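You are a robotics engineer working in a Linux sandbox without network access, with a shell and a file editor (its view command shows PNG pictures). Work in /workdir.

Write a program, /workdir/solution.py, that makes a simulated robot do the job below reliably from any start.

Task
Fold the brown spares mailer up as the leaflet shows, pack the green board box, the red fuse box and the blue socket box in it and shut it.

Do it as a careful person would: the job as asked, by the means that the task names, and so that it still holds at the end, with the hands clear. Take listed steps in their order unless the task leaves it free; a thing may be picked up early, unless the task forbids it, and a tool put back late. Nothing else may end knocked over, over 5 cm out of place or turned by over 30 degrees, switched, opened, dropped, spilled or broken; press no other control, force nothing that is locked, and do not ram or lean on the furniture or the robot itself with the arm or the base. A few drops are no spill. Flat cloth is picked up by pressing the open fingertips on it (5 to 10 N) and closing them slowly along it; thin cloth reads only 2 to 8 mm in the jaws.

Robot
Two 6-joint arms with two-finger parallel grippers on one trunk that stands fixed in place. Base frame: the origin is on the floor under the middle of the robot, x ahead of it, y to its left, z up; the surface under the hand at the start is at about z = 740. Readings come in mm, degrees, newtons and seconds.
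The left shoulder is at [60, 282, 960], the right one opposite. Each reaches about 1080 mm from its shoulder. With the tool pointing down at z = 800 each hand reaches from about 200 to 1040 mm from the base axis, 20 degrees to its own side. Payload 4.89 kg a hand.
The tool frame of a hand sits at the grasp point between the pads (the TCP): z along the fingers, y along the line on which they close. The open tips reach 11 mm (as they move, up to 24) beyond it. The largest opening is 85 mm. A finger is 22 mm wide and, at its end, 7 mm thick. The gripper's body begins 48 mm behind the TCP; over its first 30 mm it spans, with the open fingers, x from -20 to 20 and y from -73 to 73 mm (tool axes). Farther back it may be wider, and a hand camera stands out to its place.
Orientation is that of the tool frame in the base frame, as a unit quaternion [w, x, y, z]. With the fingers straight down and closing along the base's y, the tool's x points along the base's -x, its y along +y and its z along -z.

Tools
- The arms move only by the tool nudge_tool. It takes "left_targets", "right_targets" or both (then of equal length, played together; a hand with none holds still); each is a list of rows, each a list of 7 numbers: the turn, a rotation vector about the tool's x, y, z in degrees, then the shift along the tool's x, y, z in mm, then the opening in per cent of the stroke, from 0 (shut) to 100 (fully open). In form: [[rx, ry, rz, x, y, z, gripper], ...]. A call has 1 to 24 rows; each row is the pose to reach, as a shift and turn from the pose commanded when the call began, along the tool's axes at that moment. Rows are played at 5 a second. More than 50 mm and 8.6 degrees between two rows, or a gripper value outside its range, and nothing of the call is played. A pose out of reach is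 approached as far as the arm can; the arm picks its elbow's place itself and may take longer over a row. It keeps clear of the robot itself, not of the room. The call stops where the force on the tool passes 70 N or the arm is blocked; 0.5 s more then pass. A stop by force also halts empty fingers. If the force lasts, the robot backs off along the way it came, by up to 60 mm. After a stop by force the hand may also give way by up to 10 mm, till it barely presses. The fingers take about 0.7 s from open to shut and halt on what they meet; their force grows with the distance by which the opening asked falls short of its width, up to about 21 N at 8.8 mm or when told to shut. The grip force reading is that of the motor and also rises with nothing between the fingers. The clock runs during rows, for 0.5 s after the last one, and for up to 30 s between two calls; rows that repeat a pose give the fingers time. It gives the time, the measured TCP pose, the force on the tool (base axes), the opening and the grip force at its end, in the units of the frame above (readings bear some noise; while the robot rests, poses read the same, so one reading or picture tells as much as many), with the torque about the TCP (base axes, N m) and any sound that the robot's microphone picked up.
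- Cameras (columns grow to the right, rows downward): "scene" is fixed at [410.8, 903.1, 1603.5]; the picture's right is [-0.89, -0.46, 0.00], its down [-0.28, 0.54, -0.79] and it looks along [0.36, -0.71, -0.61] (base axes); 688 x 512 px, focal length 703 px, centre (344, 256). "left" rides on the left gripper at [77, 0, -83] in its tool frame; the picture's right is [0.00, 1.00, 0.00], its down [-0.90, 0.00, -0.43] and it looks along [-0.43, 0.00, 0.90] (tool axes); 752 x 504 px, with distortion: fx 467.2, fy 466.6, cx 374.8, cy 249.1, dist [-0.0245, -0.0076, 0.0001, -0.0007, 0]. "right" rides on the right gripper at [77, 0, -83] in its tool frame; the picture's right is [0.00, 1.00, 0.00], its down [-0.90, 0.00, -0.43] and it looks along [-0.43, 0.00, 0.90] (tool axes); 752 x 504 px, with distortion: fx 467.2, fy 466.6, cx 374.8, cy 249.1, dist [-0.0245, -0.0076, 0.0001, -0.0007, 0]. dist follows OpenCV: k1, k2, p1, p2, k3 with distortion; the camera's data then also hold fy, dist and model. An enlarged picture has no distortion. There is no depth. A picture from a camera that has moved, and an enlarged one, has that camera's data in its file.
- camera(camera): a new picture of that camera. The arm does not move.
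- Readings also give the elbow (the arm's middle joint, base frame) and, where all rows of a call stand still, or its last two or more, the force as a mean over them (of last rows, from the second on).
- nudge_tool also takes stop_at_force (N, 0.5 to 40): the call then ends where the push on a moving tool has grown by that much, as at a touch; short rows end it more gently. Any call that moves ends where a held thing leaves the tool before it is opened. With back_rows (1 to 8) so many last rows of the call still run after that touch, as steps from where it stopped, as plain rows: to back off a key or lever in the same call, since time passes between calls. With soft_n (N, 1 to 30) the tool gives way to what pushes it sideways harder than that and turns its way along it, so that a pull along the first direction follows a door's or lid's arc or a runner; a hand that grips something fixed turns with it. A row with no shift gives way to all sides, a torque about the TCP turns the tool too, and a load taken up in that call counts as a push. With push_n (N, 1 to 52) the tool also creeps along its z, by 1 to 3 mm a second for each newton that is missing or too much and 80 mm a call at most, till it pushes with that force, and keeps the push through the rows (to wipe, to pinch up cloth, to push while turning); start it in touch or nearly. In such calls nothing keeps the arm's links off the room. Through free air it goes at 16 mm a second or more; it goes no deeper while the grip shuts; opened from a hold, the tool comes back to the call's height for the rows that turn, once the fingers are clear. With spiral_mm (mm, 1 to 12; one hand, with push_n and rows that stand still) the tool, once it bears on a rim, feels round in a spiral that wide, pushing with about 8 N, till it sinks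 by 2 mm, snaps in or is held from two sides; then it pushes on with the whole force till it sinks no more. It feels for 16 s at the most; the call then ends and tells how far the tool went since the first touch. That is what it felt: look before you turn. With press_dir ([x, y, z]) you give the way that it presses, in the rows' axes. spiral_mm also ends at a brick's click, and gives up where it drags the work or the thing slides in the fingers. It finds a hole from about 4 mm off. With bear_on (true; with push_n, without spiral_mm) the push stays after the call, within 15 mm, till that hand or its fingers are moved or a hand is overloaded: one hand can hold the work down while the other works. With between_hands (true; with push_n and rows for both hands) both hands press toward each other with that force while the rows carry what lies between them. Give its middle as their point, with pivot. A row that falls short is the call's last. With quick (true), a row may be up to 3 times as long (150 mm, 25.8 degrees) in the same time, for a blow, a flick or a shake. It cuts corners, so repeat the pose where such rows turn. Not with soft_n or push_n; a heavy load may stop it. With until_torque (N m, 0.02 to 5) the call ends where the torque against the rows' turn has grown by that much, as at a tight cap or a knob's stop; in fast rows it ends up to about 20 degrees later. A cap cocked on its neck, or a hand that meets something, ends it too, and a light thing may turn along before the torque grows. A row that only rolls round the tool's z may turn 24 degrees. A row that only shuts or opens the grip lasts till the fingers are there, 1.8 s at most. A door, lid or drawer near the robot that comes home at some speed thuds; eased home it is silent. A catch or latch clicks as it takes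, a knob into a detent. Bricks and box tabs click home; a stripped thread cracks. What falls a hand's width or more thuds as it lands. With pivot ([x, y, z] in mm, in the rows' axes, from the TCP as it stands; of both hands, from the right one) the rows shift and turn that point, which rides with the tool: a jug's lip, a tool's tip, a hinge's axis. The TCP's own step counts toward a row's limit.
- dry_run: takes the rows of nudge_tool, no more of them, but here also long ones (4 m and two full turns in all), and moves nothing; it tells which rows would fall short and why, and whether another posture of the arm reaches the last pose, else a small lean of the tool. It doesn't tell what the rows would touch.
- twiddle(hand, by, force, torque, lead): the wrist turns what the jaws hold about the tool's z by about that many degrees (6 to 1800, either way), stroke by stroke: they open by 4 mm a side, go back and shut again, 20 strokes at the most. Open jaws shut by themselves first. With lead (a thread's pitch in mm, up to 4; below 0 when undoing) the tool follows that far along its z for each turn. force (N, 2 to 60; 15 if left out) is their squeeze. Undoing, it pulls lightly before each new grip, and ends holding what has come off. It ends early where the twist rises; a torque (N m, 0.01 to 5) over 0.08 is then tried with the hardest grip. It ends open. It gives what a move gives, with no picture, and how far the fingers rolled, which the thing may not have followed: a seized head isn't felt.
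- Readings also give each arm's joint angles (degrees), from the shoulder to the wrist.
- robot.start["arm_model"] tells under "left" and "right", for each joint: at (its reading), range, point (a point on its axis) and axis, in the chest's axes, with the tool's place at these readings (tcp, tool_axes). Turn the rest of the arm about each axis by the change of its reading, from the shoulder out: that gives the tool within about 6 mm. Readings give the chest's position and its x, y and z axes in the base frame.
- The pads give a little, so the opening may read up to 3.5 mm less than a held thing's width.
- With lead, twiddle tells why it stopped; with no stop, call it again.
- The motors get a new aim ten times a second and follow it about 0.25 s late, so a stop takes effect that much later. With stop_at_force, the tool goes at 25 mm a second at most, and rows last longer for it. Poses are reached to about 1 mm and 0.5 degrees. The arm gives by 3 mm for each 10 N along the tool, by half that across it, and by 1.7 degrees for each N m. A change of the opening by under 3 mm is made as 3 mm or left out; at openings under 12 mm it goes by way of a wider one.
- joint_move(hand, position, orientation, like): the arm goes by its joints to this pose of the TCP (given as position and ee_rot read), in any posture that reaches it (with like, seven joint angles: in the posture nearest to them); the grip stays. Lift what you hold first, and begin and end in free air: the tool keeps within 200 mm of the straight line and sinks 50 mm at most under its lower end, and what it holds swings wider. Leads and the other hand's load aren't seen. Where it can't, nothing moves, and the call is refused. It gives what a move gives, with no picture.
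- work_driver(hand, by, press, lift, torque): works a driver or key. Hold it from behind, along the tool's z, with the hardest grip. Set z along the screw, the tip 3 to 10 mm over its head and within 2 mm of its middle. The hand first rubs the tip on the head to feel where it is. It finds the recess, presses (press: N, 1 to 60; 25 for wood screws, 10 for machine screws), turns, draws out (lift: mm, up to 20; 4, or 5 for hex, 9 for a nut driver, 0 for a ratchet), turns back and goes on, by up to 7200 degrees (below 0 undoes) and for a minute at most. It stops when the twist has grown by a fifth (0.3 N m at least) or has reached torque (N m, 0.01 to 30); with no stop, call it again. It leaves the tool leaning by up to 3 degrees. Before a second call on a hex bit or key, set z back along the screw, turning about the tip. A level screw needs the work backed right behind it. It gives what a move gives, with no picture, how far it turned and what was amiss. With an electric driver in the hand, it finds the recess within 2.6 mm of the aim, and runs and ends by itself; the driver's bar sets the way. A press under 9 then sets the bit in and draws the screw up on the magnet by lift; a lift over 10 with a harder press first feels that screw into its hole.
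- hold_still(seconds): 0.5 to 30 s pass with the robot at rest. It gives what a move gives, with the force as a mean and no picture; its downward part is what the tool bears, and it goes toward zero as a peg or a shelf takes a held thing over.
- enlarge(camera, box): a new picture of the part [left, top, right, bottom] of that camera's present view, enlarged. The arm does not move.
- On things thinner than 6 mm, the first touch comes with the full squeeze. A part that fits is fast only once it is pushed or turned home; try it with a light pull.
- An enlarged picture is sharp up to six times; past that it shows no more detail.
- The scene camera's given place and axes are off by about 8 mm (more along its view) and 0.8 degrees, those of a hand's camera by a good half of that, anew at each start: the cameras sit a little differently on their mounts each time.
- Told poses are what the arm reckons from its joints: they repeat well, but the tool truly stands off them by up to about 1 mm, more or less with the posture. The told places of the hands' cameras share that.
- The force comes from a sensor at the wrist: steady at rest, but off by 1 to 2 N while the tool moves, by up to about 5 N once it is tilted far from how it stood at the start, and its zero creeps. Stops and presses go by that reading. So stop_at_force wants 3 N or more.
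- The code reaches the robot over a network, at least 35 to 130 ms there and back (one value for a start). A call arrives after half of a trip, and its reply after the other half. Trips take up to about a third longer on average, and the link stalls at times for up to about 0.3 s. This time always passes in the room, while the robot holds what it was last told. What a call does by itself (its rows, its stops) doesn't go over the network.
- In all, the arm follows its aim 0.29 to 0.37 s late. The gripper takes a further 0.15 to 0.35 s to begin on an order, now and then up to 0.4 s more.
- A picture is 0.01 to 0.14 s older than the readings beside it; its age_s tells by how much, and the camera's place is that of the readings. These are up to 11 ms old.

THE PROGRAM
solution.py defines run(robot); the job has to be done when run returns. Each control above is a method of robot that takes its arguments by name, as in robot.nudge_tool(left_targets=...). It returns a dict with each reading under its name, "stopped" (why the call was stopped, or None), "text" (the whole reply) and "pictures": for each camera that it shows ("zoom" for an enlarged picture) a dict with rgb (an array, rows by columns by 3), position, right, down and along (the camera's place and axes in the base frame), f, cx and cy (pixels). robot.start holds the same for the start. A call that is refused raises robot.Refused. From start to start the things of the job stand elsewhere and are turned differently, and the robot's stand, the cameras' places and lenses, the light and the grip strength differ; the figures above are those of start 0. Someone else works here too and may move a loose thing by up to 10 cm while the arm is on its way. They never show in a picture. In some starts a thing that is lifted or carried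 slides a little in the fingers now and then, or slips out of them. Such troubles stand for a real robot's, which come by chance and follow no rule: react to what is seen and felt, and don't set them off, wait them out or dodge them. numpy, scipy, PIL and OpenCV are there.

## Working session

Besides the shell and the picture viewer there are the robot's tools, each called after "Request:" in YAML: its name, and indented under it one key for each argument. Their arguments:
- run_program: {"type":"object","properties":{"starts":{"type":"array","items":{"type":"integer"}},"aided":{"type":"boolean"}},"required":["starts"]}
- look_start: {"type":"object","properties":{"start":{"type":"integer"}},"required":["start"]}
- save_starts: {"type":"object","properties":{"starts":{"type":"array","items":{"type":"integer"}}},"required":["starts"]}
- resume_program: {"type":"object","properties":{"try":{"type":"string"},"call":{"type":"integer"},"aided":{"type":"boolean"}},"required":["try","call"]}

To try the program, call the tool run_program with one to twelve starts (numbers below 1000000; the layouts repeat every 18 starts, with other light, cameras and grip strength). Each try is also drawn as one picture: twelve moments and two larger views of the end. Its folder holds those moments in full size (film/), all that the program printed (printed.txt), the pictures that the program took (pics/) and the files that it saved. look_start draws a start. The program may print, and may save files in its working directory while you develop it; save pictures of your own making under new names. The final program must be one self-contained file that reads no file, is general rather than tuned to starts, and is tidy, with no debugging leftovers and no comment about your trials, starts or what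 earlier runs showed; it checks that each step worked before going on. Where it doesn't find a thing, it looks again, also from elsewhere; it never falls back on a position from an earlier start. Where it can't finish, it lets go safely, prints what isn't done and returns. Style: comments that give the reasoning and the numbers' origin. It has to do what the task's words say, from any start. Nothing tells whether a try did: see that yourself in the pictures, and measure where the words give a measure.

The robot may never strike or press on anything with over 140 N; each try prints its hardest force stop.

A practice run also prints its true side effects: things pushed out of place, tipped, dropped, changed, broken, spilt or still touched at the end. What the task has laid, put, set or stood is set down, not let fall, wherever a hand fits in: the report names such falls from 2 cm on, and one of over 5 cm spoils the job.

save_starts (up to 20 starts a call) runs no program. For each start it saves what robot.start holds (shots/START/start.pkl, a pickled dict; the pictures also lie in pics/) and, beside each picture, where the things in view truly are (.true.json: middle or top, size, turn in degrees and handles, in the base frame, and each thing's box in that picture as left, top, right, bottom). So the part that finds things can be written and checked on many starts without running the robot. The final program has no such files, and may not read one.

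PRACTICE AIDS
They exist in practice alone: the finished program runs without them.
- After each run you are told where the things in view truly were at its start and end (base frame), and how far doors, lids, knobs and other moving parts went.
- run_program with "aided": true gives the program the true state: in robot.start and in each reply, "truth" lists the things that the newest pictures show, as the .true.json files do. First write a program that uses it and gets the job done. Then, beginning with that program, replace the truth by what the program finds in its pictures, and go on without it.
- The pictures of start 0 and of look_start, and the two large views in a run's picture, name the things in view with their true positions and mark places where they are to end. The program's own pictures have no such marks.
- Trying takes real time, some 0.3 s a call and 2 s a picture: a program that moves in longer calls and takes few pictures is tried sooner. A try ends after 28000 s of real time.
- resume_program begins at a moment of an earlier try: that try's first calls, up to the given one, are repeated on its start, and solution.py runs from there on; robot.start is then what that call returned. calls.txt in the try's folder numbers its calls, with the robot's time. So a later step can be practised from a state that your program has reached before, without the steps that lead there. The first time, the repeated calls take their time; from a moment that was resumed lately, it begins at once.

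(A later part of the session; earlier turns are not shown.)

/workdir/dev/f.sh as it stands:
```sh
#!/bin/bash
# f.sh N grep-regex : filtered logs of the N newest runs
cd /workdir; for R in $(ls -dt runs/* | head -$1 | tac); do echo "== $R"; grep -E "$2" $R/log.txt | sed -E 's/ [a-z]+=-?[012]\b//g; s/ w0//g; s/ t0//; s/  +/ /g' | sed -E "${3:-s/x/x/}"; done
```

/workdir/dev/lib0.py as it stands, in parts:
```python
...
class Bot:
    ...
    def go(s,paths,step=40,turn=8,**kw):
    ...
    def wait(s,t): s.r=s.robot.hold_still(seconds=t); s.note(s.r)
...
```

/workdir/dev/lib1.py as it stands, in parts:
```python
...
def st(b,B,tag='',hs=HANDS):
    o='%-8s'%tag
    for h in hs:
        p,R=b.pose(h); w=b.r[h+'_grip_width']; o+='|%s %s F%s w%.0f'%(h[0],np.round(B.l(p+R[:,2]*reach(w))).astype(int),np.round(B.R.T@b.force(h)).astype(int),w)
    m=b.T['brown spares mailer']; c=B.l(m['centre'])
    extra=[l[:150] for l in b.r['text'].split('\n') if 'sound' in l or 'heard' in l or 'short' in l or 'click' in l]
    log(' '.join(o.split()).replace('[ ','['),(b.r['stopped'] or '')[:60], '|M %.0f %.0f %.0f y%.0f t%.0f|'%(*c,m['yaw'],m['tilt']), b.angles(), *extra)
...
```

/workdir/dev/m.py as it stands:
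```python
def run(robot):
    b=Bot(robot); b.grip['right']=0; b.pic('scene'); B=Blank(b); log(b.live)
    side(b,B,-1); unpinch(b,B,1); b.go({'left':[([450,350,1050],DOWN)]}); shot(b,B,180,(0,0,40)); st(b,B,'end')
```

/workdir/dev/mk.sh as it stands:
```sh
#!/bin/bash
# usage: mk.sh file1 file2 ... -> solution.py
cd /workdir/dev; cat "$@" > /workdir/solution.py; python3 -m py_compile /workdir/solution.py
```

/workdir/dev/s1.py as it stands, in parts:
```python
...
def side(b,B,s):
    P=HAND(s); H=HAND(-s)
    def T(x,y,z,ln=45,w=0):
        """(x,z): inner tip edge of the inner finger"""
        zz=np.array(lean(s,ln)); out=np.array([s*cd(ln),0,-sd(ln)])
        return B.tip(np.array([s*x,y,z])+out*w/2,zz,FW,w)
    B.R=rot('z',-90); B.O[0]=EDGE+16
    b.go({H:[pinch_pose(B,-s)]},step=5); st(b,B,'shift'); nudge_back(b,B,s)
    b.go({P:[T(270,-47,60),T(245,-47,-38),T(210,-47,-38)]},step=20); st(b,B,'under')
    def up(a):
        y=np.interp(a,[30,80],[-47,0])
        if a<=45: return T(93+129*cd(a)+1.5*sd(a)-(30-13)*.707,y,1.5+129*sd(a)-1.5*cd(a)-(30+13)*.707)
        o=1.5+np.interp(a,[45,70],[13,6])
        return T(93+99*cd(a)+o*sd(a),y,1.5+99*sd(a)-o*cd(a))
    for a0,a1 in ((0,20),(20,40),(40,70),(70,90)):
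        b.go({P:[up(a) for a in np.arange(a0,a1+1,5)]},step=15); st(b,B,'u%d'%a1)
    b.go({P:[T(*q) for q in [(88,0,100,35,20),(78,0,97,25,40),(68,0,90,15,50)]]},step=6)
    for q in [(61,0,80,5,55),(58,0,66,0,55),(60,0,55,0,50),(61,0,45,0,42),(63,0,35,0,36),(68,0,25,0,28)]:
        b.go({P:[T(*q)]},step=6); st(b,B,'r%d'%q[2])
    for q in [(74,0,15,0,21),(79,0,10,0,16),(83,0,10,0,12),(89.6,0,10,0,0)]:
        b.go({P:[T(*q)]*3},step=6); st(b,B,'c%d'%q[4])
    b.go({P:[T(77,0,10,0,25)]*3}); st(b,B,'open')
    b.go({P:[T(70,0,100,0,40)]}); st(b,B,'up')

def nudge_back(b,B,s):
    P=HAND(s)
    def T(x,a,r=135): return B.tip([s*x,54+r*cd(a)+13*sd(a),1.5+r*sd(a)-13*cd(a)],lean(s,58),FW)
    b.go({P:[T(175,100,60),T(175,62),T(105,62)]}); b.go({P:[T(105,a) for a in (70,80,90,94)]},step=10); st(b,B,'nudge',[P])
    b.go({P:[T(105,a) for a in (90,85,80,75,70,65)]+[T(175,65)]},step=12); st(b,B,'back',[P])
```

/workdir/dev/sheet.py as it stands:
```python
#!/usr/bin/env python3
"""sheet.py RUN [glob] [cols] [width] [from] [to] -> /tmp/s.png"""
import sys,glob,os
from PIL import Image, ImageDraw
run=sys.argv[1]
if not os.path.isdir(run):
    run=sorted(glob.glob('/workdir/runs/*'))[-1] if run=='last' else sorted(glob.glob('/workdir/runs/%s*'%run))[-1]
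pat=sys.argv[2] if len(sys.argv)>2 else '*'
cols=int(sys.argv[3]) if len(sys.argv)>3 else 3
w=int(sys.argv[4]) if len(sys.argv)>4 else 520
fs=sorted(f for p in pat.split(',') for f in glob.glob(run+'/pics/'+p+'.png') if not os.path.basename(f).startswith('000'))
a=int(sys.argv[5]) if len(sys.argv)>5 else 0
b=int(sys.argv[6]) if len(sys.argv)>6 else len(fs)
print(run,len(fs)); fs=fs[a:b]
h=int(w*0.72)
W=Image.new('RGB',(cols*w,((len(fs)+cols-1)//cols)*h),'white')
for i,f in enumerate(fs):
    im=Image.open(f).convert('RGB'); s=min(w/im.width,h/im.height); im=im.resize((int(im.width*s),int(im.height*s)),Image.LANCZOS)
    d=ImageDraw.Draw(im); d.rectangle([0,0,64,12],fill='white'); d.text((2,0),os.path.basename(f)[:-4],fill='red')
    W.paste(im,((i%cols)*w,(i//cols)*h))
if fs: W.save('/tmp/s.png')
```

Request:
resume_program:
  try: "020_start18"
  call: 62
  aided: true

```text
start 18: the program ran to its end; ended at 231 s after 27 calls; force stops 0; side effects: none; picture: runs/021_start18/film.png
truly, at the start (base frame, mm): brown spares mailer middle [733.0, 28.0, 741.0], turned -97.0 degrees; green board box middle [936.0, 244.0, 748.0], turned 158.0 degrees; brown spares mailer inside top [737.0, 27.0, 743.0], turned -97.0 degrees; red fuse box middle [762.0, -258.0, 748.0], turned -60.0 degrees; blue socket box middle [898.0, -198.0, 748.0], turned -15.0 degrees; brown spares mailer right front ear middle [637.0, -75.0, 741.0], turned to -0.0 degrees (shut 90.0, open 0.0); brown spares mailer right inner wall middle [709.0, -162.0, 741.0], turned to 0.0 degrees (shut 90.0, open 0.0); brown spares mailer right wall top middle [713.0, -129.0, 741.0], turned to 0.0 degrees (shut 90.0, open 0.0); brown spares mailer right outer wall middle [718.0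, -96.0, 741.0], turned to -0.0 degrees (shut 90.0, open 0.0); brown spares mailer front wall middle [650.0, 38.0, 741.0], turned to 0.0 degrees (shut 90.0, open 0.0); brown spares mailer left front ear middle [665.0, 151.0, 741.0], turned to -0.0 degrees (shut 90.0, open 0.0); brown spares mailer left inner wall middle [758.0, 217.0, 741.0], turned to 0.0 degrees (shut 90.0, open 0.0); brown spares mailer left wall top middle [753.0, 184.0, 741.0], turned to 0.0 degrees (shut 90.0, open 0.0); brown spares mailer right back ear middle [801.0, -96.0, 741.0], turned to 0.0 degrees (shut 90.0, open 0.0); brown spares mailer left outer wall middle [749.0, 151.0, 741.0], turned to -0.0 degrees (shut 90.0, open 0.0); brown spares mailer left back ear middle [830.0, 130.0, 741.0], turned to 0.0 degrees (shut 90.0, open 0.0)
truly, at the end (base frame, mm): brown spares mailer middle [602.0, 5.0, 741.0], turned -90.0 degrees; green board box middle [936.0, 244.0, 748.0], turned 158.0 degrees; brown spares mailer inside top [606.0, 5.0, 743.0], turned -90.0 degrees; red fuse box middle [762.0, -258.0, 748.0], turned -60.0 degrees; blue socket box middle [898.0, -198.0, 748.0], turned -15.0 degrees; brown spares mailer right front ear middle [566.0, -85.0, 774.0], turned to 88.4 degrees (shut 90.0, open 0.0); brown spares mailer front wall middle [543.0, 5.0, 771.0], turned to 79.9 degrees (shut 90.0, open 0.0); brown spares mailer right back ear middle [639.0, -88.0, 775.0], turned to 82.1 degrees (shut 90.0, open 0.0); brown spares mailer right lid wing middle [678.0, -99.0, 853.0], turned to 0.0 degrees (shut 90.0, open 0.0); brown spares mailer right outer wall middle [602.0, -119.0, 742.0], turned to 0.2 degrees (shut 90.0, open 0.0); brown spares mailer right wall top middle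 [602.0, -153.0, 742.0], turned to -0.3 degrees (shut 90.0, open 0.0); brown spares mailer lid middle [679.0, 5.0, 853.0], turned to 0.8 degrees (shut 90.0, open 0.0); brown spares mailer back wall middle [662.0, 5.0, 772.0], turned to 78.2 degrees (shut 90.0, open 0.0); brown spares mailer right inner wall middle [602.0, -186.0, 742.0], turned to 0.8 degrees (shut 90.0, open 0.0); brown spares mailer tuck flap middle [693.0, 5.0, 931.0], turned to 1.4 degrees (shut 90.0, open 0.0); brown spares mailer left front ear middle [566.0, 95.0, 774.0], turned to 89.2 degrees (shut 90.0, open 0.0)
truly, parts that move: brown spares mailer right front ear turns from 90 (shut) to 0 (open) degrees: -0 at the start, -0.1 to 151.7 on the way, 88.4 at the end; brown spares mailer right inner wall turns from 90 (shut) to 0 (open) degrees: 0 at the start, 0 to 0.8 on the way, 0.8 at the end; brown spares mailer right wall top turns from 90 (shut) to 0 (open) degrees: 0 at the start, -0.5 to 2.7 on the way, -0.3 at the end; brown spares mailer right outer wall turns from 90 (shut) to 0 (open) degrees: -0 at the start, -0 to 2.5 on the way, 0.2 at the end; brown spares mailer front wall turns from 90 (shut) to 0 (open) degrees: 0 at the start, -0.7 to 134.1 on the way, 79.9 at the end; brown spares mailer left front ear turns from 90 (shut) to 0 (open) degrees: -0 at the start, -0 to 153 on the way, 89.2 at the end; brown spares mailer left inner wall turns from 90 (shut) to 0 (open) degrees: 0 at the start, 0 to 120.3 on the way, 69 at the end; brown spares mailer left wall top turns from 90 (shut) to 0 (open) degrees: 0 at the start, 0 to 72.3 on the way, 36.6 at the end
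```

```bash
cd /workdir; dev/f.sh 1 '^(nudge|back|u[0-9]|r[0-9]|c[0-9]|open|up|end)' 's/ r[bf]e=..//g; s/\|r \[[^|]*\|/|/'
```

```text
== runs/021_start18
nudge |l [-106 57 137] F[3 1 -4] |M 1 1 2 y-90| bw=93 fw=90 lbe=83 lfe=89
back |l [-175 122 118] F[3 0 -4] |M 1 1 2 y-90| bw=80 fw=90 lbe=83 lfe=89
u20 |l [-203 -47 15] F[1 0 -4]|M 2 1 2 y-90| bw=78 fw=90 lfe=89 liw=6 low=12 lwt=7
u40 |l [-181 -37 53] F[2 0 -4]|M 2 1 2 y-91| bw=78 fw=90 lbe=83 lfe=89 liw=8 low=32 lwt=9
u70 |l [-133 -10 92] F[1 0 -3]|M 2 1 2 y-90| bw=78 fw=90 lbe=83 lfe=89 liw=6 low=64 lwt=7
u90 |l [-100 0 101] F[1 0 -3]|M 2 1 2 y-90| bw=77 fw=90 lbe=88 lfe=89 liw=6 low=83 lwt=6
r80 |l [-88 0 78] F[0 0 2] w56|M 2 1 2 y-90| bw=77 fw=90 lbe=93 lfe=90 liw=14 low=90 lwt=53
r66 |l [-85 0 67] F[0 0 3] w56|M 2 1 2 y-90| fw=90 lbe=95 lfe=90 liw=23 low=90 lwt=66
r55 |l [-85 0 57] F[0 -1 4] w50|M 2 1 2 y-90| bw=78 fw=90 lbe=94 lfe=89 liw=37 low=88 lwt=72
r45 |l [-82 1 46] F[0 0 3] w42|M 2 1 2 y-90| bw=78 fw=90 lbe=94 lfe=90 liw=60 low=90 lwt=68
r35 |l [-80 0 36] F[1 1 3] w37|M 2 1 2 y-90| bw=78 fw=90 lbe=91 lfe=89 liw=76 low=89 lwt=66
r25 |l [-81 0 26] F[2 0 3] w28|M 1 1 2 y-90| bw=78 fw=90 lbe=89 lfe=89 liw=93 low=89 lwt=63
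c21 |l [-84 0 17] F[3 1 5] w21|M 1 1 2 y-90| bw=79 fw=90 lbe=89 lfe=89 liw=106 low=89 lwt=60
c16 |l [-85 0 12] F[1 0 1] w17|M 1 1 2 y-90| bw=79 fw=90 lbe=90 lfe=90 liw=111 low=90 lwt=60
c12 |l [-89 0 11] F[2 0 0] w12|M 0 1 2 y-90| bw=80 fw=90 lbe=90 lfe=90 liw=119 low=90 lwt=58
c0 |l [-90 0 11] F[0 -1 5] w9|M 0 1 2 y-90| bw=80 fw=90 lbe=90 lfe=90 liw=120 low=90 lwt=59
open |l [-90 0 10] F[1 0 0] w26|M 0 1 2 y-90| bw=80 fw=90 lbe=90 lfe=90 liw=115 low=90 lwt=55
up |l [-90 0 100] F[0 0 -1] w40|M 0 1 2 y-90| fw=90 lbe=83 lfe=89 liw=69 low=52 lwt=37
end |l [-346 -151 287] F[1 0 0] w40|M 0 1 1 y-90| bw=78 fw=80 lfe=89
```

```bash
cd /workdir; python3 - <<'E'
s=open('dev/s1.py').read()
i=s.index("    for q in [(61,0,80,5,55)"); j=s.index("def nudge_back")
s=s[:i]+'''    for q in [(61,0,80,5,55),(62,0,68,0,55),(75,0,67,0,45),(78,0,64,0,40),(78,0,61,0,40),(78,0,58,0,40)]:
        b.go({P:[T(*q)]},step=6); st(b,B,'r%d'%q[2])
    b.wait(4); st(b,B,'r wait')
    for q in [(70,0,56,0,40),(66,0,50,0,40),(66,0,42,0,36),(69,0,35,0,30),(75,0,30,0,22),(81,0,28,0,15),(84,0,28,0,11),(85,0,28,0,9),(85,0,18,0,9),(85,0,8,0,9),(89.6,0,8,0,0)]:
        b.go({P:[T(*q)]*2},step=4); st(b,B,'c%d'%q[4])
    b.go({P:[T(77,0,10,0,25)]*3}); st(b,B,'open')
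    b.go({P:[T(70,0,100,0,40)]}); st(b,B,'up')

'''+s[j:]
open('dev/s1.py','w').write(s)
E
dev/mk.sh lib0.py lib1.py s1.py m.py
```

```text
(no output)
```

Request:
resume_program:
  try: "020_start18"
  call: 62
  aided: true

```text
start 18: the program ran to its end; ended at 242 s after 35 calls; force stops 0; side effects: none; picture: runs/022_start18/film.png
truly, at the start (base frame, mm): brown spares mailer middle [733.0, 28.0, 741.0], turned -97.0 degrees; green board box middle [936.0, 244.0, 748.0], turned 158.0 degrees; brown spares mailer inside top [737.0, 27.0, 743.0], turned -97.0 degrees; red fuse box middle [762.0, -258.0, 748.0], turned -60.0 degrees; blue socket box middle [898.0, -198.0, 748.0], turned -15.0 degrees; brown spares mailer right front ear middle [637.0, -75.0, 741.0], turned to -0.0 degrees (shut 90.0, open 0.0); brown spares mailer right inner wall middle [709.0, -162.0, 741.0], turned to 0.0 degrees (shut 90.0, open 0.0); brown spares mailer right wall top middle [713.0, -129.0, 741.0], turned to 0.0 degrees (shut 90.0, open 0.0); brown spares mailer right outer wall middle [718.0, -96.0, 741.0], turned to -0.0 degrees (shut 90.0, open 0.0); brown spares mailer front wall middle [650.0, 38.0, 741.0], turned to 0.0 degrees (shut 90.0, open 0.0); brown spares mailer left front ear middle [665.0, 151.0, 741.0], turned to -0.0 degrees (shut 90.0, open 0.0); brown spares mailer left inner wall middle [758.0, 217.0, 741.0], turned to 0.0 degrees (shut 90.0, open 0.0); brown spares mailer left wall top middle [753.0, 184.0, 741.0], turned to 0.0 degrees (shut 90.0, open 0.0); brown spares mailer right back ear middle [801.0, -96.0, 741.0], turned to 0.0 degrees (shut 90.0, open 0.0); brown spares mailer left outer wall middle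 [749.0, 151.0, 741.0], turned to -0.0 degrees (shut 90.0, open 0.0); brown spares mailer left back ear middle [830.0, 130.0, 741.0], turned to 0.0 degrees (shut 90.0, open 0.0)
truly, at the end (base frame, mm): brown spares mailer middle [602.0, 4.0, 741.0], turned -90.0 degrees; green board box middle [936.0, 244.0, 748.0], turned 158.0 degrees; brown spares mailer inside top [606.0, 4.0, 743.0], turned -90.0 degrees; red fuse box middle [762.0, -258.0, 748.0], turned -60.0 degrees; blue socket box middle [898.0, -198.0, 748.0], turned -15.0 degrees; brown spares mailer right front ear middle [566.0, -86.0, 774.0], turned to 88.4 degrees (shut 90.0, open 0.0); brown spares mailer front wall middle [542.0, 4.0, 771.0], turned to 79.9 degrees (shut 90.0, open 0.0); brown spares mailer right back ear middle [638.0, -89.0, 775.0], turned to 82.1 degrees (shut 90.0, open 0.0); brown spares mailer right lid wing middle [677.0, -100.0, 853.0], turned to 0.0 degrees (shut 90.0, open 0.0); brown spares mailer right outer wall middle [602.0, -120.0, 742.0], turned to 0.2 degrees (shut 90.0, open 0.0); brown spares mailer lid middle [676.0, 4.0, 853.0], turned to 0.9 degrees (shut 90.0, open 0.0); brown spares mailer right wall top middle [602.0, -154.0, 742.0], turned to -0.3 degrees (shut 90.0, open 0.0); brown spares mailer back wall middle [661.0, 4.0, 772.0], turned to 79.1 degrees (shut 90.0, open 0.0); brown spares mailer right inner wall middle [602.0, -187.0, 742.0], turned to 0.8 degrees (shut 90.0, open 0.0); brown spares mailer tuck flap middle [689.0, 4.0, 931.0], turned to 1.4 degrees (shut 90.0, open 0.0); brown spares mailer left front ear middle [566.0, 94.0, 774.0], turned to 89.2 degrees (shut 90.0, open 0.0)
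truly, parts that move: brown spares mailer right front ear turns from 90 (shut) to 0 (open) degrees: -0 at the start, -0 to 88.4 on the way, 88.4 at the end; brown spares mailer right inner wall turns from 90 (shut) to 0 (open) degrees: 0 at the start, 0 to 0.8 on the way, 0.8 at the end; brown spares mailer right wall top turns from 90 (shut) to 0 (open) degrees: 0 at the start, -0.3 to 0 on the way, -0.3 at the end; brown spares mailer right outer wall turns from 90 (shut) to 0 (open) degrees: -0 at the start, -0 to 0.2 on the way, 0.2 at the end; brown spares mailer front wall turns from 90 (shut) to 0 (open) degrees: 0 at the start, 0 to 90.2 on the way, 79.9 at the end; brown spares mailer left front ear turns from 90 (shut) to 0 (open) degrees: -0 at the start, -0 to 90.1 on the way, 89.2 at the end; brown spares mailer left inner wall turns from 90 (shut) to 0 (open) degrees: 0 at the start, 0 to 112.8 on the way, 66 at the end; brown spares mailer left wall top turns from 90 (shut) to 0 (open) degrees: 0 at the start, 0 to 81.1 on the way, 43 at the end
```

```bash
cd /workdir; dev/f.sh 1 '^(r[0-9 ]|c[0-9]|open|up|end)' 's/ r[bf]e=..//g; s/\|r \[[^|]*\|/|/'
```

```text
== runs/022_start18
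r80 |l [-88 0 78] F[0 0 2] w56|M 2 1 2 y-90| bw=77 fw=90 lbe=93 lfe=90 liw=14 low=90 lwt=53
r68 |l [-89 0 69] F[1 0 3] w56|M 2 1 2 y-90| bw=77 fw=90 lbe=90 lfe=89 liw=17 low=88 lwt=70
r67 |l [-97 0 68] F[2 0 3] w46|M 2 1 2 y-90| bw=78 fw=90 lbe=86 lfe=89 liw=14 low=79 lwt=81
r64 |l [-97 0 66] F[3 1 6] w42|M 2 1 2 y-90| bw=78 fw=90 lbe=86 lfe=89 liw=18 low=79 lwt=80
r61 |l [-96 0 65] F[3 1 9] w42|M 1 1 2 y-90| bw=78 fw=90 lbe=86 lfe=89 liw=23 low=79 lwt=78
r58 |l [-96 0 63] F[3 0 12] w42|M 1 1 2 y-90| bw=78 fw=90 lbe=86 lfe=89 liw=38 low=80 lwt=68
r wait |l [-96 0 62] F[4 0 10] w42|M 1 1 2 y-90| bw=78 fw=90 lbe=87 lfe=89 liw=43 low=80 lwt=66
c40 |l [-88 0 60] F[2 -1 7] w43|M 1 1 2 y-90| bw=79 fw=90 lbe=87 lfe=89 liw=47 low=80 lwt=64
c40 |l [-84 0 55] F[4 0 9] w45|M 1 1 2 y-90| bw=79 fw=90 lbe=87 lfe=89 liw=56 low=81 lwt=59
c36 |l [-81 0 47] F[6 -1 8] w41|M 1 1 2 y-90| bw=80 fw=90 lbe=88 lfe=89 liw=100 low=86 lwt=34
c30 |l [-84 0 35] F[1 0 1] w30|M 1 -0 2 y-90| bw=80 fw=90 lbe=89 lfe=89 liw=86 low=88 lwt=65
c22 |l [-85 0 31] F[1 -1 2] w22|M 1 1 2 y-90| bw=80 fw=90 lbe=89 lfe=89 liw=95 low=89 lwt=67
c15 |l [-88 0 28] F[3 0 2] w16|M 0 0 1 y-90| bw=80 fw=90 lbe=89 lfe=89 liw=103 low=89 lwt=68
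c11 |l [-88 0 28] F[3 0 1] w12|M 0 0 2 y-90| bw=80 fw=90 lbe=90 lfe=90 liw=107 low=90 lwt=68
c9 |l [-89 0 28] F[2 0 0] w10|M 1 -0 2 y-90| bw=81 fw=90 lbe=90 lfe=90 liw=112 low=90 lwt=68
c9 |l [-89 0 18] F[2 0 0] w18|M 1 -0 2 y-90| bw=81 fw=90 lbe=90 lfe=90 liw=109 low=90 lwt=66
c9 |l [-89 0 9] F[1 0 2] w9|M 1 -0 2 y-90| bw=82 fw=90 lbe=90 lfe=90 liw=113 low=90 lwt=67
c0 |l [-89 0 9] F[1 0 3] w9|M 1 -0 2 y-90| bw=82 fw=90 lbe=90 lfe=90 liw=113 low=90 lwt=67
open |l [-89 0 10] F[1 0 -1] w26|M 1 -0 2 y-90| bw=82 fw=90 lbe=89 lfe=90 liw=105 low=89 lwt=66
up |l [-90 0 101] F[0 0 -1] w40|M 1 -0 2 y-90| bw=80 fw=90 lbe=83 lfe=89 liw=66 low=51 lwt=43
end |l [-345 -151 288] F[0 0 -1] w40|M 1 1 1 y-90| bw=79 fw=80 lfe=89 liw=66
```

```bash
cd /workdir; ls; ls dev runs
```

```text
__pycache__
dev
pics
runs
shots
solution.py
start0
dev:
e1.py
e2.py
f.sh
geo.py
l.sh
lib0.py
lib1.py
m.py
mk.sh
s1.py
sheet.py
util.py

runs:
002_start0
003_start0
004_start0
005_start0
006_start0
007_start0
008_start0
009_start0
010_start0
011_start0
012_start0
013_start0
014_start0
015_start0
016_start0
017_start0
018_start0
019_start0
020_start18
021_start18
022_start18
```

```bash
cd /workdir/dev; cat lib0.py lib1.py
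```

```text
import numpy as np, json, math, cv2
from scipy.spatial.transform import Rotation as Rot
np.set_printoptions(precision=1, suppress=True, linewidth=200)
HANDS=('left','right')
DOWN=np.diag([-1.,1,-1])
def rot(axis,deg):
    a={'x':[1,0,0],'y':[0,1,0],'z':[0,0,1]}[axis] if isinstance(axis,str) else axis
    a=np.array(a,float)
    return Rot.from_rotvec(a/np.linalg.norm(a)*np.radians(deg)).as_matrix()
def quat(R):
    q=Rot.from_matrix(R).as_quat(); return [float(q[3]),float(q[0]),float(q[1]),float(q[2])]
def unit(v):
    v=np.array(v,float); return v/np.linalg.norm(v)
def frame(z,x):
    z=unit(z); x=np.array(x,float); x=unit(x-z*(x@z)); return np.c_[x,np.cross(z,x),z]
class Bot:
    def __init__(s,robot):
        s.robot=robot; s.r=robot.start; s.cmd={}; s.grip={}; s.T={}
        for h in HANDS:
            s.cmd[h]=s.pose(h); s.grip[h]=min(100,max(0,round(s.r[h+'_grip_width']/0.85)))
            if s.grip[h]<3: s.grip[h]=0
        s.note(s.r)
    def note(s,r):
        t=r.get('truth')
        if t:
            s.live=[x['name'].replace('brown spares mailer ','') for x in t]
            for x in t: s.T[x['name'].replace('brown spares mailer ','')]=x
    def pose(s,h):
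        q=s.r[h+'_ee_rot']
        return np.array(s.r[h+'_position'],float), Rot.from_quat([q[1],q[2],q[3],q[0]]).as_matrix()
    def force(s,h): return np.array(s.r[h+'_wrist_force'])
    def sync(s,h): s.cmd[h]=s.pose(h)
    def rows(s,paths,step,turn):
        n=len(next(iter(paths.values())))
        cur={h:(*s.cmd[h],s.grip[h]) for h in paths}; out={h:[] for h in paths}
        for i in range(n):
            k=1; tg={}
            for h in paths:
                w=paths[h][i]; p0,R0,g0=cur[h]
                p=p0 if w[0] is None else np.array(w[0],float); R=R0 if w[1] is None else w[1]
                g=w[2] if len(w)>2 and w[2] is not None else g0
                rv=Rot.from_matrix(R0.T@R).as_rotvec()
                tg[h]=(p,R,g,rv)
                k=max(k,math.ceil(np.linalg.norm(p-p0)/step-1e-6),math.ceil(np.degrees(np.linalg.norm(rv))/turn-1e-6))
            for h in paths:
                p0,R0,g0=cur[h]; p,R,g,rv=tg[h]
                for j in range(1,k+1):
                    out[h].append((p0+(p-p0)*j/k,R0@Rot.from_rotvec(rv*j/k).as_matrix(),g))
                cur[h]=(p,R,g)
        return out
    def rel(s,h,rows):
        p0,R0=s.cmd[h]
        return [[*map(float,np.degrees(Rot.from_matrix(R0.T@R).as_rotvec())),*map(float,R0.T@(p-p0)),float(g)] for p,R,g in rows]
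    def go(s,paths,step=40,turn=8,**kw):
        out=s.rows(paths,step,turn); n=len(next(iter(out.values())))
        for a in range(0,n,24):
            args={h+'_targets':s.rel(h,out[h][a:a+24]) for h in out}
            s.r=s.robot.nudge_tool(**args,**kw); s.note(s.r)
            for h in out:
                p,R,g=out[h][a:a+24][-1]; s.cmd[h]=(p,R); s.grip[h]=g
            if s.r['stopped']:
                for h in out: s.sync(h)
                return s.r['stopped']
        return None
    def wait(s,t): s.r=s.robot.hold_still(seconds=t); s.note(s.r)
    def dry(s,paths):
        out=s.rows(paths,4000,720)
        return s.robot.dry_run(**{h+'_targets':s.rel(h,out[h]) for h in out})['text']
    def jm(s,h,p,R,**kw):
        s.r=s.robot.joint_move(hand=h,position=[float(x) for x in p],orientation=quat(R),**kw); s.note(s.r)
        s.cmd[h]=(np.array(p,float),R)
    def pic(s,c,box=None):
        r=s.robot.camera(camera=c) if box is None else s.robot.enlarge(camera=c,box=[int(b) for b in box])
        s.note(r); return r['pictures'][c if box is None else 'zoom']
    def angles(s):
        return ' '.join('%s=%.0f'%(''.join(w[0] for w in n.split()) if ' ' in n else n,t['now']) for n,t in sorted(s.T.items()) if 'now' in t and n in s.live and abs(t['now'])>.6)
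def project(cam,P):
    P=np.atleast_2d(P)-cam['position']
    z=P@cam['along']; x=P@cam['right']/z; y=P@cam['down']/z
    if 'dist' in cam:
        k1,k2,p1,p2,k3=cam['dist']; r2=x*x+y*y; d=1+k1*r2+k2*r2**2+k3*r2**3
        x,y=x*d+2*p1*x*y+p2*(r2+2*x*x), y*d+p1*(r2+2*y*y)+2*p2*x*y
    return np.c_[cam['cx']+cam['f']*x,cam['cy']+cam.get('fy',cam['f'])*y]
class Blank:
    def __init__(s,b):
        m=b.T['brown spares mailer']; a=m['yaw']
        s.R=rot('z',a); s.O=np.array([m['centre'][0],m['centre'][1],740.])
    def w(s,p): return s.O+s.R@np.array(p,float)
    def l(s,p): return s.R.T@(np.array(p,float)-s.O)
    def tip(s,p,z,x,w=0,c=(0,0,0)):
        """pose with the tip centre (+c in tool axes) at p; w opening in mm"""
        R=s.R@frame(z,x); return (s.w(p)-R@(np.array(c,float)+[0,0,reach(w)]),R,w/.85)
def reach(w): return 24-56.7+math.sqrt(3249-(w/2-6)**2)
def sd(a): return math.sin(math.radians(a))
def cd(a): return math.cos(math.radians(a))
SCENE={}
def shot(b,B,half=260,c=(0,40,40)):
    if not SCENE: SCENE.update(b.pic('scene'))
    cam=SCENE; P=B.w(c); u=project(cam,P)[0]; r=half*cam['f']/np.linalg.norm(P-cam['position'])
    b.pic('scene',[max(0,u[0]-r),max(0,u[1]-r*.74),min(688,u[0]+r),min(512,u[1]+r*.74)])
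LOG=open('log.txt','w')
def log(*a): print(*a,file=LOG,flush=True)
def st(b,B,tag='',hs=HANDS):
    o='%-8s'%tag
    for h in hs:
        p,R=b.pose(h); w=b.r[h+'_grip_width']; o+='|%s %s F%s w%.0f'%(h[0],np.round(B.l(p+R[:,2]*reach(w))).astype(int),np.round(B.R.T@b.force(h)).astype(int),w)
    m=b.T['brown spares mailer']; c=B.l(m['centre'])
    extra=[l[:150] for l in b.r['text'].split('\n') if 'sound' in l or 'heard' in l or 'short' in l or 'click' in l]
    log(' '.join(o.split()).replace('[ ','['),(b.r['stopped'] or '')[:60], '|M %.0f %.0f %.0f y%.0f t%.0f|'%(*c,m['yaw'],m['tilt']), b.angles(), *extra)
DN=[0,0,-1]; FW=[0,-1,0]
def HAND(s): return 'right' if s>0 else 'left'
def lean(s,a): return [-s*sd(a),0,-cd(a)]
```

```bash
cd /workdir/dev; cat s1.py m.py mk.sh f.sh l.sh
```

```text
EDGE=585
def place(b):
    b.pic('scene'); B=Blank(b); xr=FW
    b.go({'right':[B.tip([0,56,120],DN,xr,85),B.tip([0,56,10],DN,xr,85)],'left':[([620,330,1000],None,0)]*2})
    b.go({'right':[B.tip([0,56,-3],DN,xr,85)]},step=3)
    B.R=rot('z',-90); B.O=np.array([EDGE+10,0,740.])
    b.go({'right':[B.tip([0,56,-3],DN,xr,85)]},step=8,turn=3)
    b.go({'right':[B.tip([0,56,80],DN,xr,85)]}); b.pic('scene'); st(b,B,'placed',['right'])
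def back_wall(b,s=1):
    B=Blank(b); H=HAND(s); P=HAND(-s)
    def hold(x,y,z): return B.tip([s*x,y,z],lean(s,45),FW)
    def lift(x,y,z): return B.tip([-s*x,y,z],lean(-s,55),FW)
    def arc(a,r=190): return lift(np.interp(a,[20,70],[60,40]),54+r*cd(a),1.5+r*sd(a))
    b.go({H:[hold(25,-100,60),hold(25,-100,15)],P:[lift(120,249,120),lift(110,249,14)]}); st(b,B,'ready')
    b.go({H:[hold(25,-100,-13)]},step=4); st(b,B,'tilt')
    b.go({P:[lift(60,249,14)]},step=10); st(b,B,'under')
    b.go({H:[hold(25,-100,25)]},step=5); st(b,B,'rel')
    b.go({H:[hold(10,5,30)]}); b.go({H:[hold(10,5,-6)]},step=5); st(b,B,'hold')
    for a0,a1 in ((10,40),(40,70)):
        b.go({P:[arc(a) for a in np.arange(a0,a1+1,5)]}); st(b,B,'a%d'%a1)
    b.go({P:[arc(a) for a in np.arange(70,24,-5)]}); st(b,B,'back')
    b.go({H:[hold(10,5,25),hold(150,5,25)]}); b.go({H:[hold(150,5,-8)]},step=5); st(b,B,'hold2')
    for a0,a1 in ((25,70),(70,100),(100,125),(125,135),(135,145)):
        b.go({P:[arc(a) for a in np.arange(a0,a1+1,5)]}); st(b,B,'a%d'%a1)
    b.wait(12); st(b,B,'held')
    b.go({P:[arc(a) for a in np.arange(145,64,-5)]}); st(b,B,'back')
    b.go({P:[lift(200,170,200)],H:[hold(150,5,40)]}); st(b,B,'done')
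def front_wall(b,s=1):
    B=Blank(b); H=HAND(s); P=HAND(-s)
    def hold(x,y,z): return B.tip([s*x,y,z],lean(s,45),FW)
    def push(y,z,x=-15): return B.tip([s*x,y,z],[0,sd(45),-cd(45)],FW,0,(-11,0,0))
    def arc(a,r=48): return push(-54-r*cd(a)-1.5*sd(a),1.5+r*sd(a)-1.5*cd(a))
    b.go({H:[hold(20,5,40)]*3,P:[B.tip([-s*250,0,200],DN,FW),push(-140,100,-120),push(-140,-12)]})
    b.go({H:[hold(20,5,-8)]},step=5); st(b,B,'hold')
    b.go({P:[push(-105,-12)]},step=10); st(b,B,'under')
    for a0,a1 in ((0,60),(60,100),(100,130),(130,140)):
        b.go({P:[arc(a) for a in np.arange(a0,a1+1,10)]},step=10); st(b,B,'a%d'%a1)
    b.wait(12); st(b,B,'held')
    b.go({P:[arc(a) for a in np.arange(140,59,-10)]+[push(-120,80)]},step=10); st(b,B,'back')
    b.go({H:[hold(20,5,100)]}); st(b,B,'done')

def pinch_pose(B,s,y=-54,z=25,w=0,up=0):
    zz=np.array(lean(s,30))
    return B.tip(np.array([s*25,y,z])-zz*up,zz,[s,0,0],w)
def pinch(b,s):
    B=Blank(b); H=HAND(s)
    b.go({H:[pinch_pose(B,s,-59,w=50,up=90),pinch_pose(B,s,-59,w=50)]},turn=12 if 0 else 8)
    b.go({H:[pinch_pose(B,s,-54,w=0)]*5},step=5); st(b,B,'pinch',[H])
def unpinch(b,B,s):
    H=HAND(s)
    b.go({H:[pinch_pose(B,s,-54,w=50)]*3+[pinch_pose(B,s,-59,w=50),pinch_pose(B,s,-59,w=50,up=100)]})
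def ear(b,B,s,e,wall,top=155):
    """s side, e=-1 front, +1 back"""
    P=HAND(s)
    def at(th,off=0,r=None,d=(0,0,0)):
        r=r or np.interp(th,[40,80,140],[35,30,40]); hgt=np.interp(th,[0,100],[28,22]); wl=wall
        n=np.array([sd(th),-cd(th)]); q=r*np.array([cd(th),sd(th)])+n*(1.5+off+11*abs(n[1])+5*abs(n[0]))
        y=54+hgt*cd(wl)-q[1]*sd(wl); z=1.5+hgt*sd(wl)+q[1]*cd(wl)
        az=np.interp(th,[40,110],[0,20 if e>0 else 0]); ln=58 if e>0 else 50
        return B.tip(np.array([s*(90+q[0]+d[0]),e*y+d[1],z+d[2]]),[-s*sd(ln)*cd(az),sd(ln)*sd(az),-cd(ln)],[-s*sd(az),-cd(az),0])
    b.go({P:[at(0,14,d=(70,0,60)),at(0,14,d=(35,0,10)),at(0,14)]})
    for a0,a1 in ((0,90),(95,top)):
        b.go({P:[at(a) for a in np.arange(a0,a1+1,10)]},step=10); st(b,B,'e%d'%a1,[P])
    b.wait(5)
    b.go({P:[at(a,r=40) for a in np.arange(top,69,-15)]+[at(70,r=45,d=(50,0,30))]},step=12); st(b,B,'back',[P])
def ears(b,s):
    pinch(b,-s); B=Blank(b)
    ear(b,B,s,1,80); ear(b,B,s,-1,90)
    return B
def side(b,B,s):
    P=HAND(s); H=HAND(-s)
    def T(x,y,z,ln=45,w=0):
        """(x,z): inner tip edge of the inner finger"""
        zz=np.array(lean(s,ln)); out=np.array([s*cd(ln),0,-sd(ln)])
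        return B.tip(np.array([s*x,y,z])+out*w/2,zz,FW,w)
    B.R=rot('z',-90); B.O[0]=EDGE+16
    b.go({H:[pinch_pose(B,-s)]},step=5); st(b,B,'shift'); nudge_back(b,B,s)
    b.go({P:[T(270,-47,60),T(245,-47,-38),T(210,-47,-38)]},step=20); st(b,B,'under')
    def up(a):
        y=np.interp(a,[30,80],[-47,0])
        if a<=45: return T(93+129*cd(a)+1.5*sd(a)-(30-13)*.707,y,1.5+129*sd(a)-1.5*cd(a)-(30+13)*.707)
        o=1.5+np.interp(a,[45,70],[13,6])
        return T(93+99*cd(a)+o*sd(a),y,1.5+99*sd(a)-o*cd(a))
    for a0,a1 in ((0,20),(20,40),(40,70),(70,90)):
        b.go({P:[up(a) for a in np.arange(a0,a1+1,5)]},step=15); st(b,B,'u%d'%a1)
    b.go({P:[T(*q) for q in [(88,0,100,35,20),(78,0,97,25,40),(68,0,90,15,50)]]},step=6)
    for q in [(61,0,80,5,55),(62,0,68,0,55),(75,0,67,0,45),(78,0,64,0,40),(78,0,61,0,40),(78,0,58,0,40)]:
        b.go({P:[T(*q)]},step=6); st(b,B,'r%d'%q[2])
    b.wait(4); st(b,B,'r wait')
    for q in [(70,0,56,0,40),(66,0,50,0,40),(66,0,42,0,36),(69,0,35,0,30),(75,0,30,0,22),(81,0,28,0,15),(84,0,28,0,11),(85,0,28,0,9),(85,0,18,0,9),(85,0,8,0,9),(89.6,0,8,0,0)]:
        b.go({P:[T(*q)]*2},step=4); st(b,B,'c%d'%q[4])
    b.go({P:[T(77,0,10,0,25)]*3}); st(b,B,'open')
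    b.go({P:[T(70,0,100,0,40)]}); st(b,B,'up')

def nudge_back(b,B,s):
    P=HAND(s)
    def T(x,a,r=135): return B.tip([s*x,54+r*cd(a)+13*sd(a),1.5+r*sd(a)-13*cd(a)],lean(s,58),FW)
    b.go({P:[T(175,100,60),T(175,62),T(105,62)]}); b.go({P:[T(105,a) for a in (70,80,90,94)]},step=10); st(b,B,'nudge',[P])
    b.go({P:[T(105,a) for a in (90,85,80,75,70,65)]+[T(175,65)]},step=12); st(b,B,'back',[P])
def run(robot):
    b=Bot(robot); b.grip['right']=0; b.pic('scene'); B=Blank(b); log(b.live)
    side(b,B,-1); unpinch(b,B,1); b.go({'left':[([450,350,1050],DOWN)]}); shot(b,B,180,(0,0,40)); st(b,B,'end')
#!/bin/bash
# usage: mk.sh file1 file2 ... -> solution.py
cd /workdir/dev; cat "$@" > /workdir/solution.py; python3 -m py_compile /workdir/solution.py
#!/bin/bash
# f.sh N grep-regex : filtered logs of the N newest runs
cd /workdir; for R in $(ls -dt runs/* | head -$1 | tac); do echo "== $R"; grep -E "$2" $R/log.txt | sed -E 's/ [a-z]+=-?[012]\b//g; s/ w0//g; s/ t0//; s/  +/ /g' | sed -E "${3:-s/x/x/}"; done
#!/bin/bash
cd /workdir; R=$(ls -dt runs/* | head -1); tail -n +${1:-1} $R/log.txt; python3 dev/sheet.py $R "${2:-*zoom}" ${3:-3} ${4:-500} $5 $6
```

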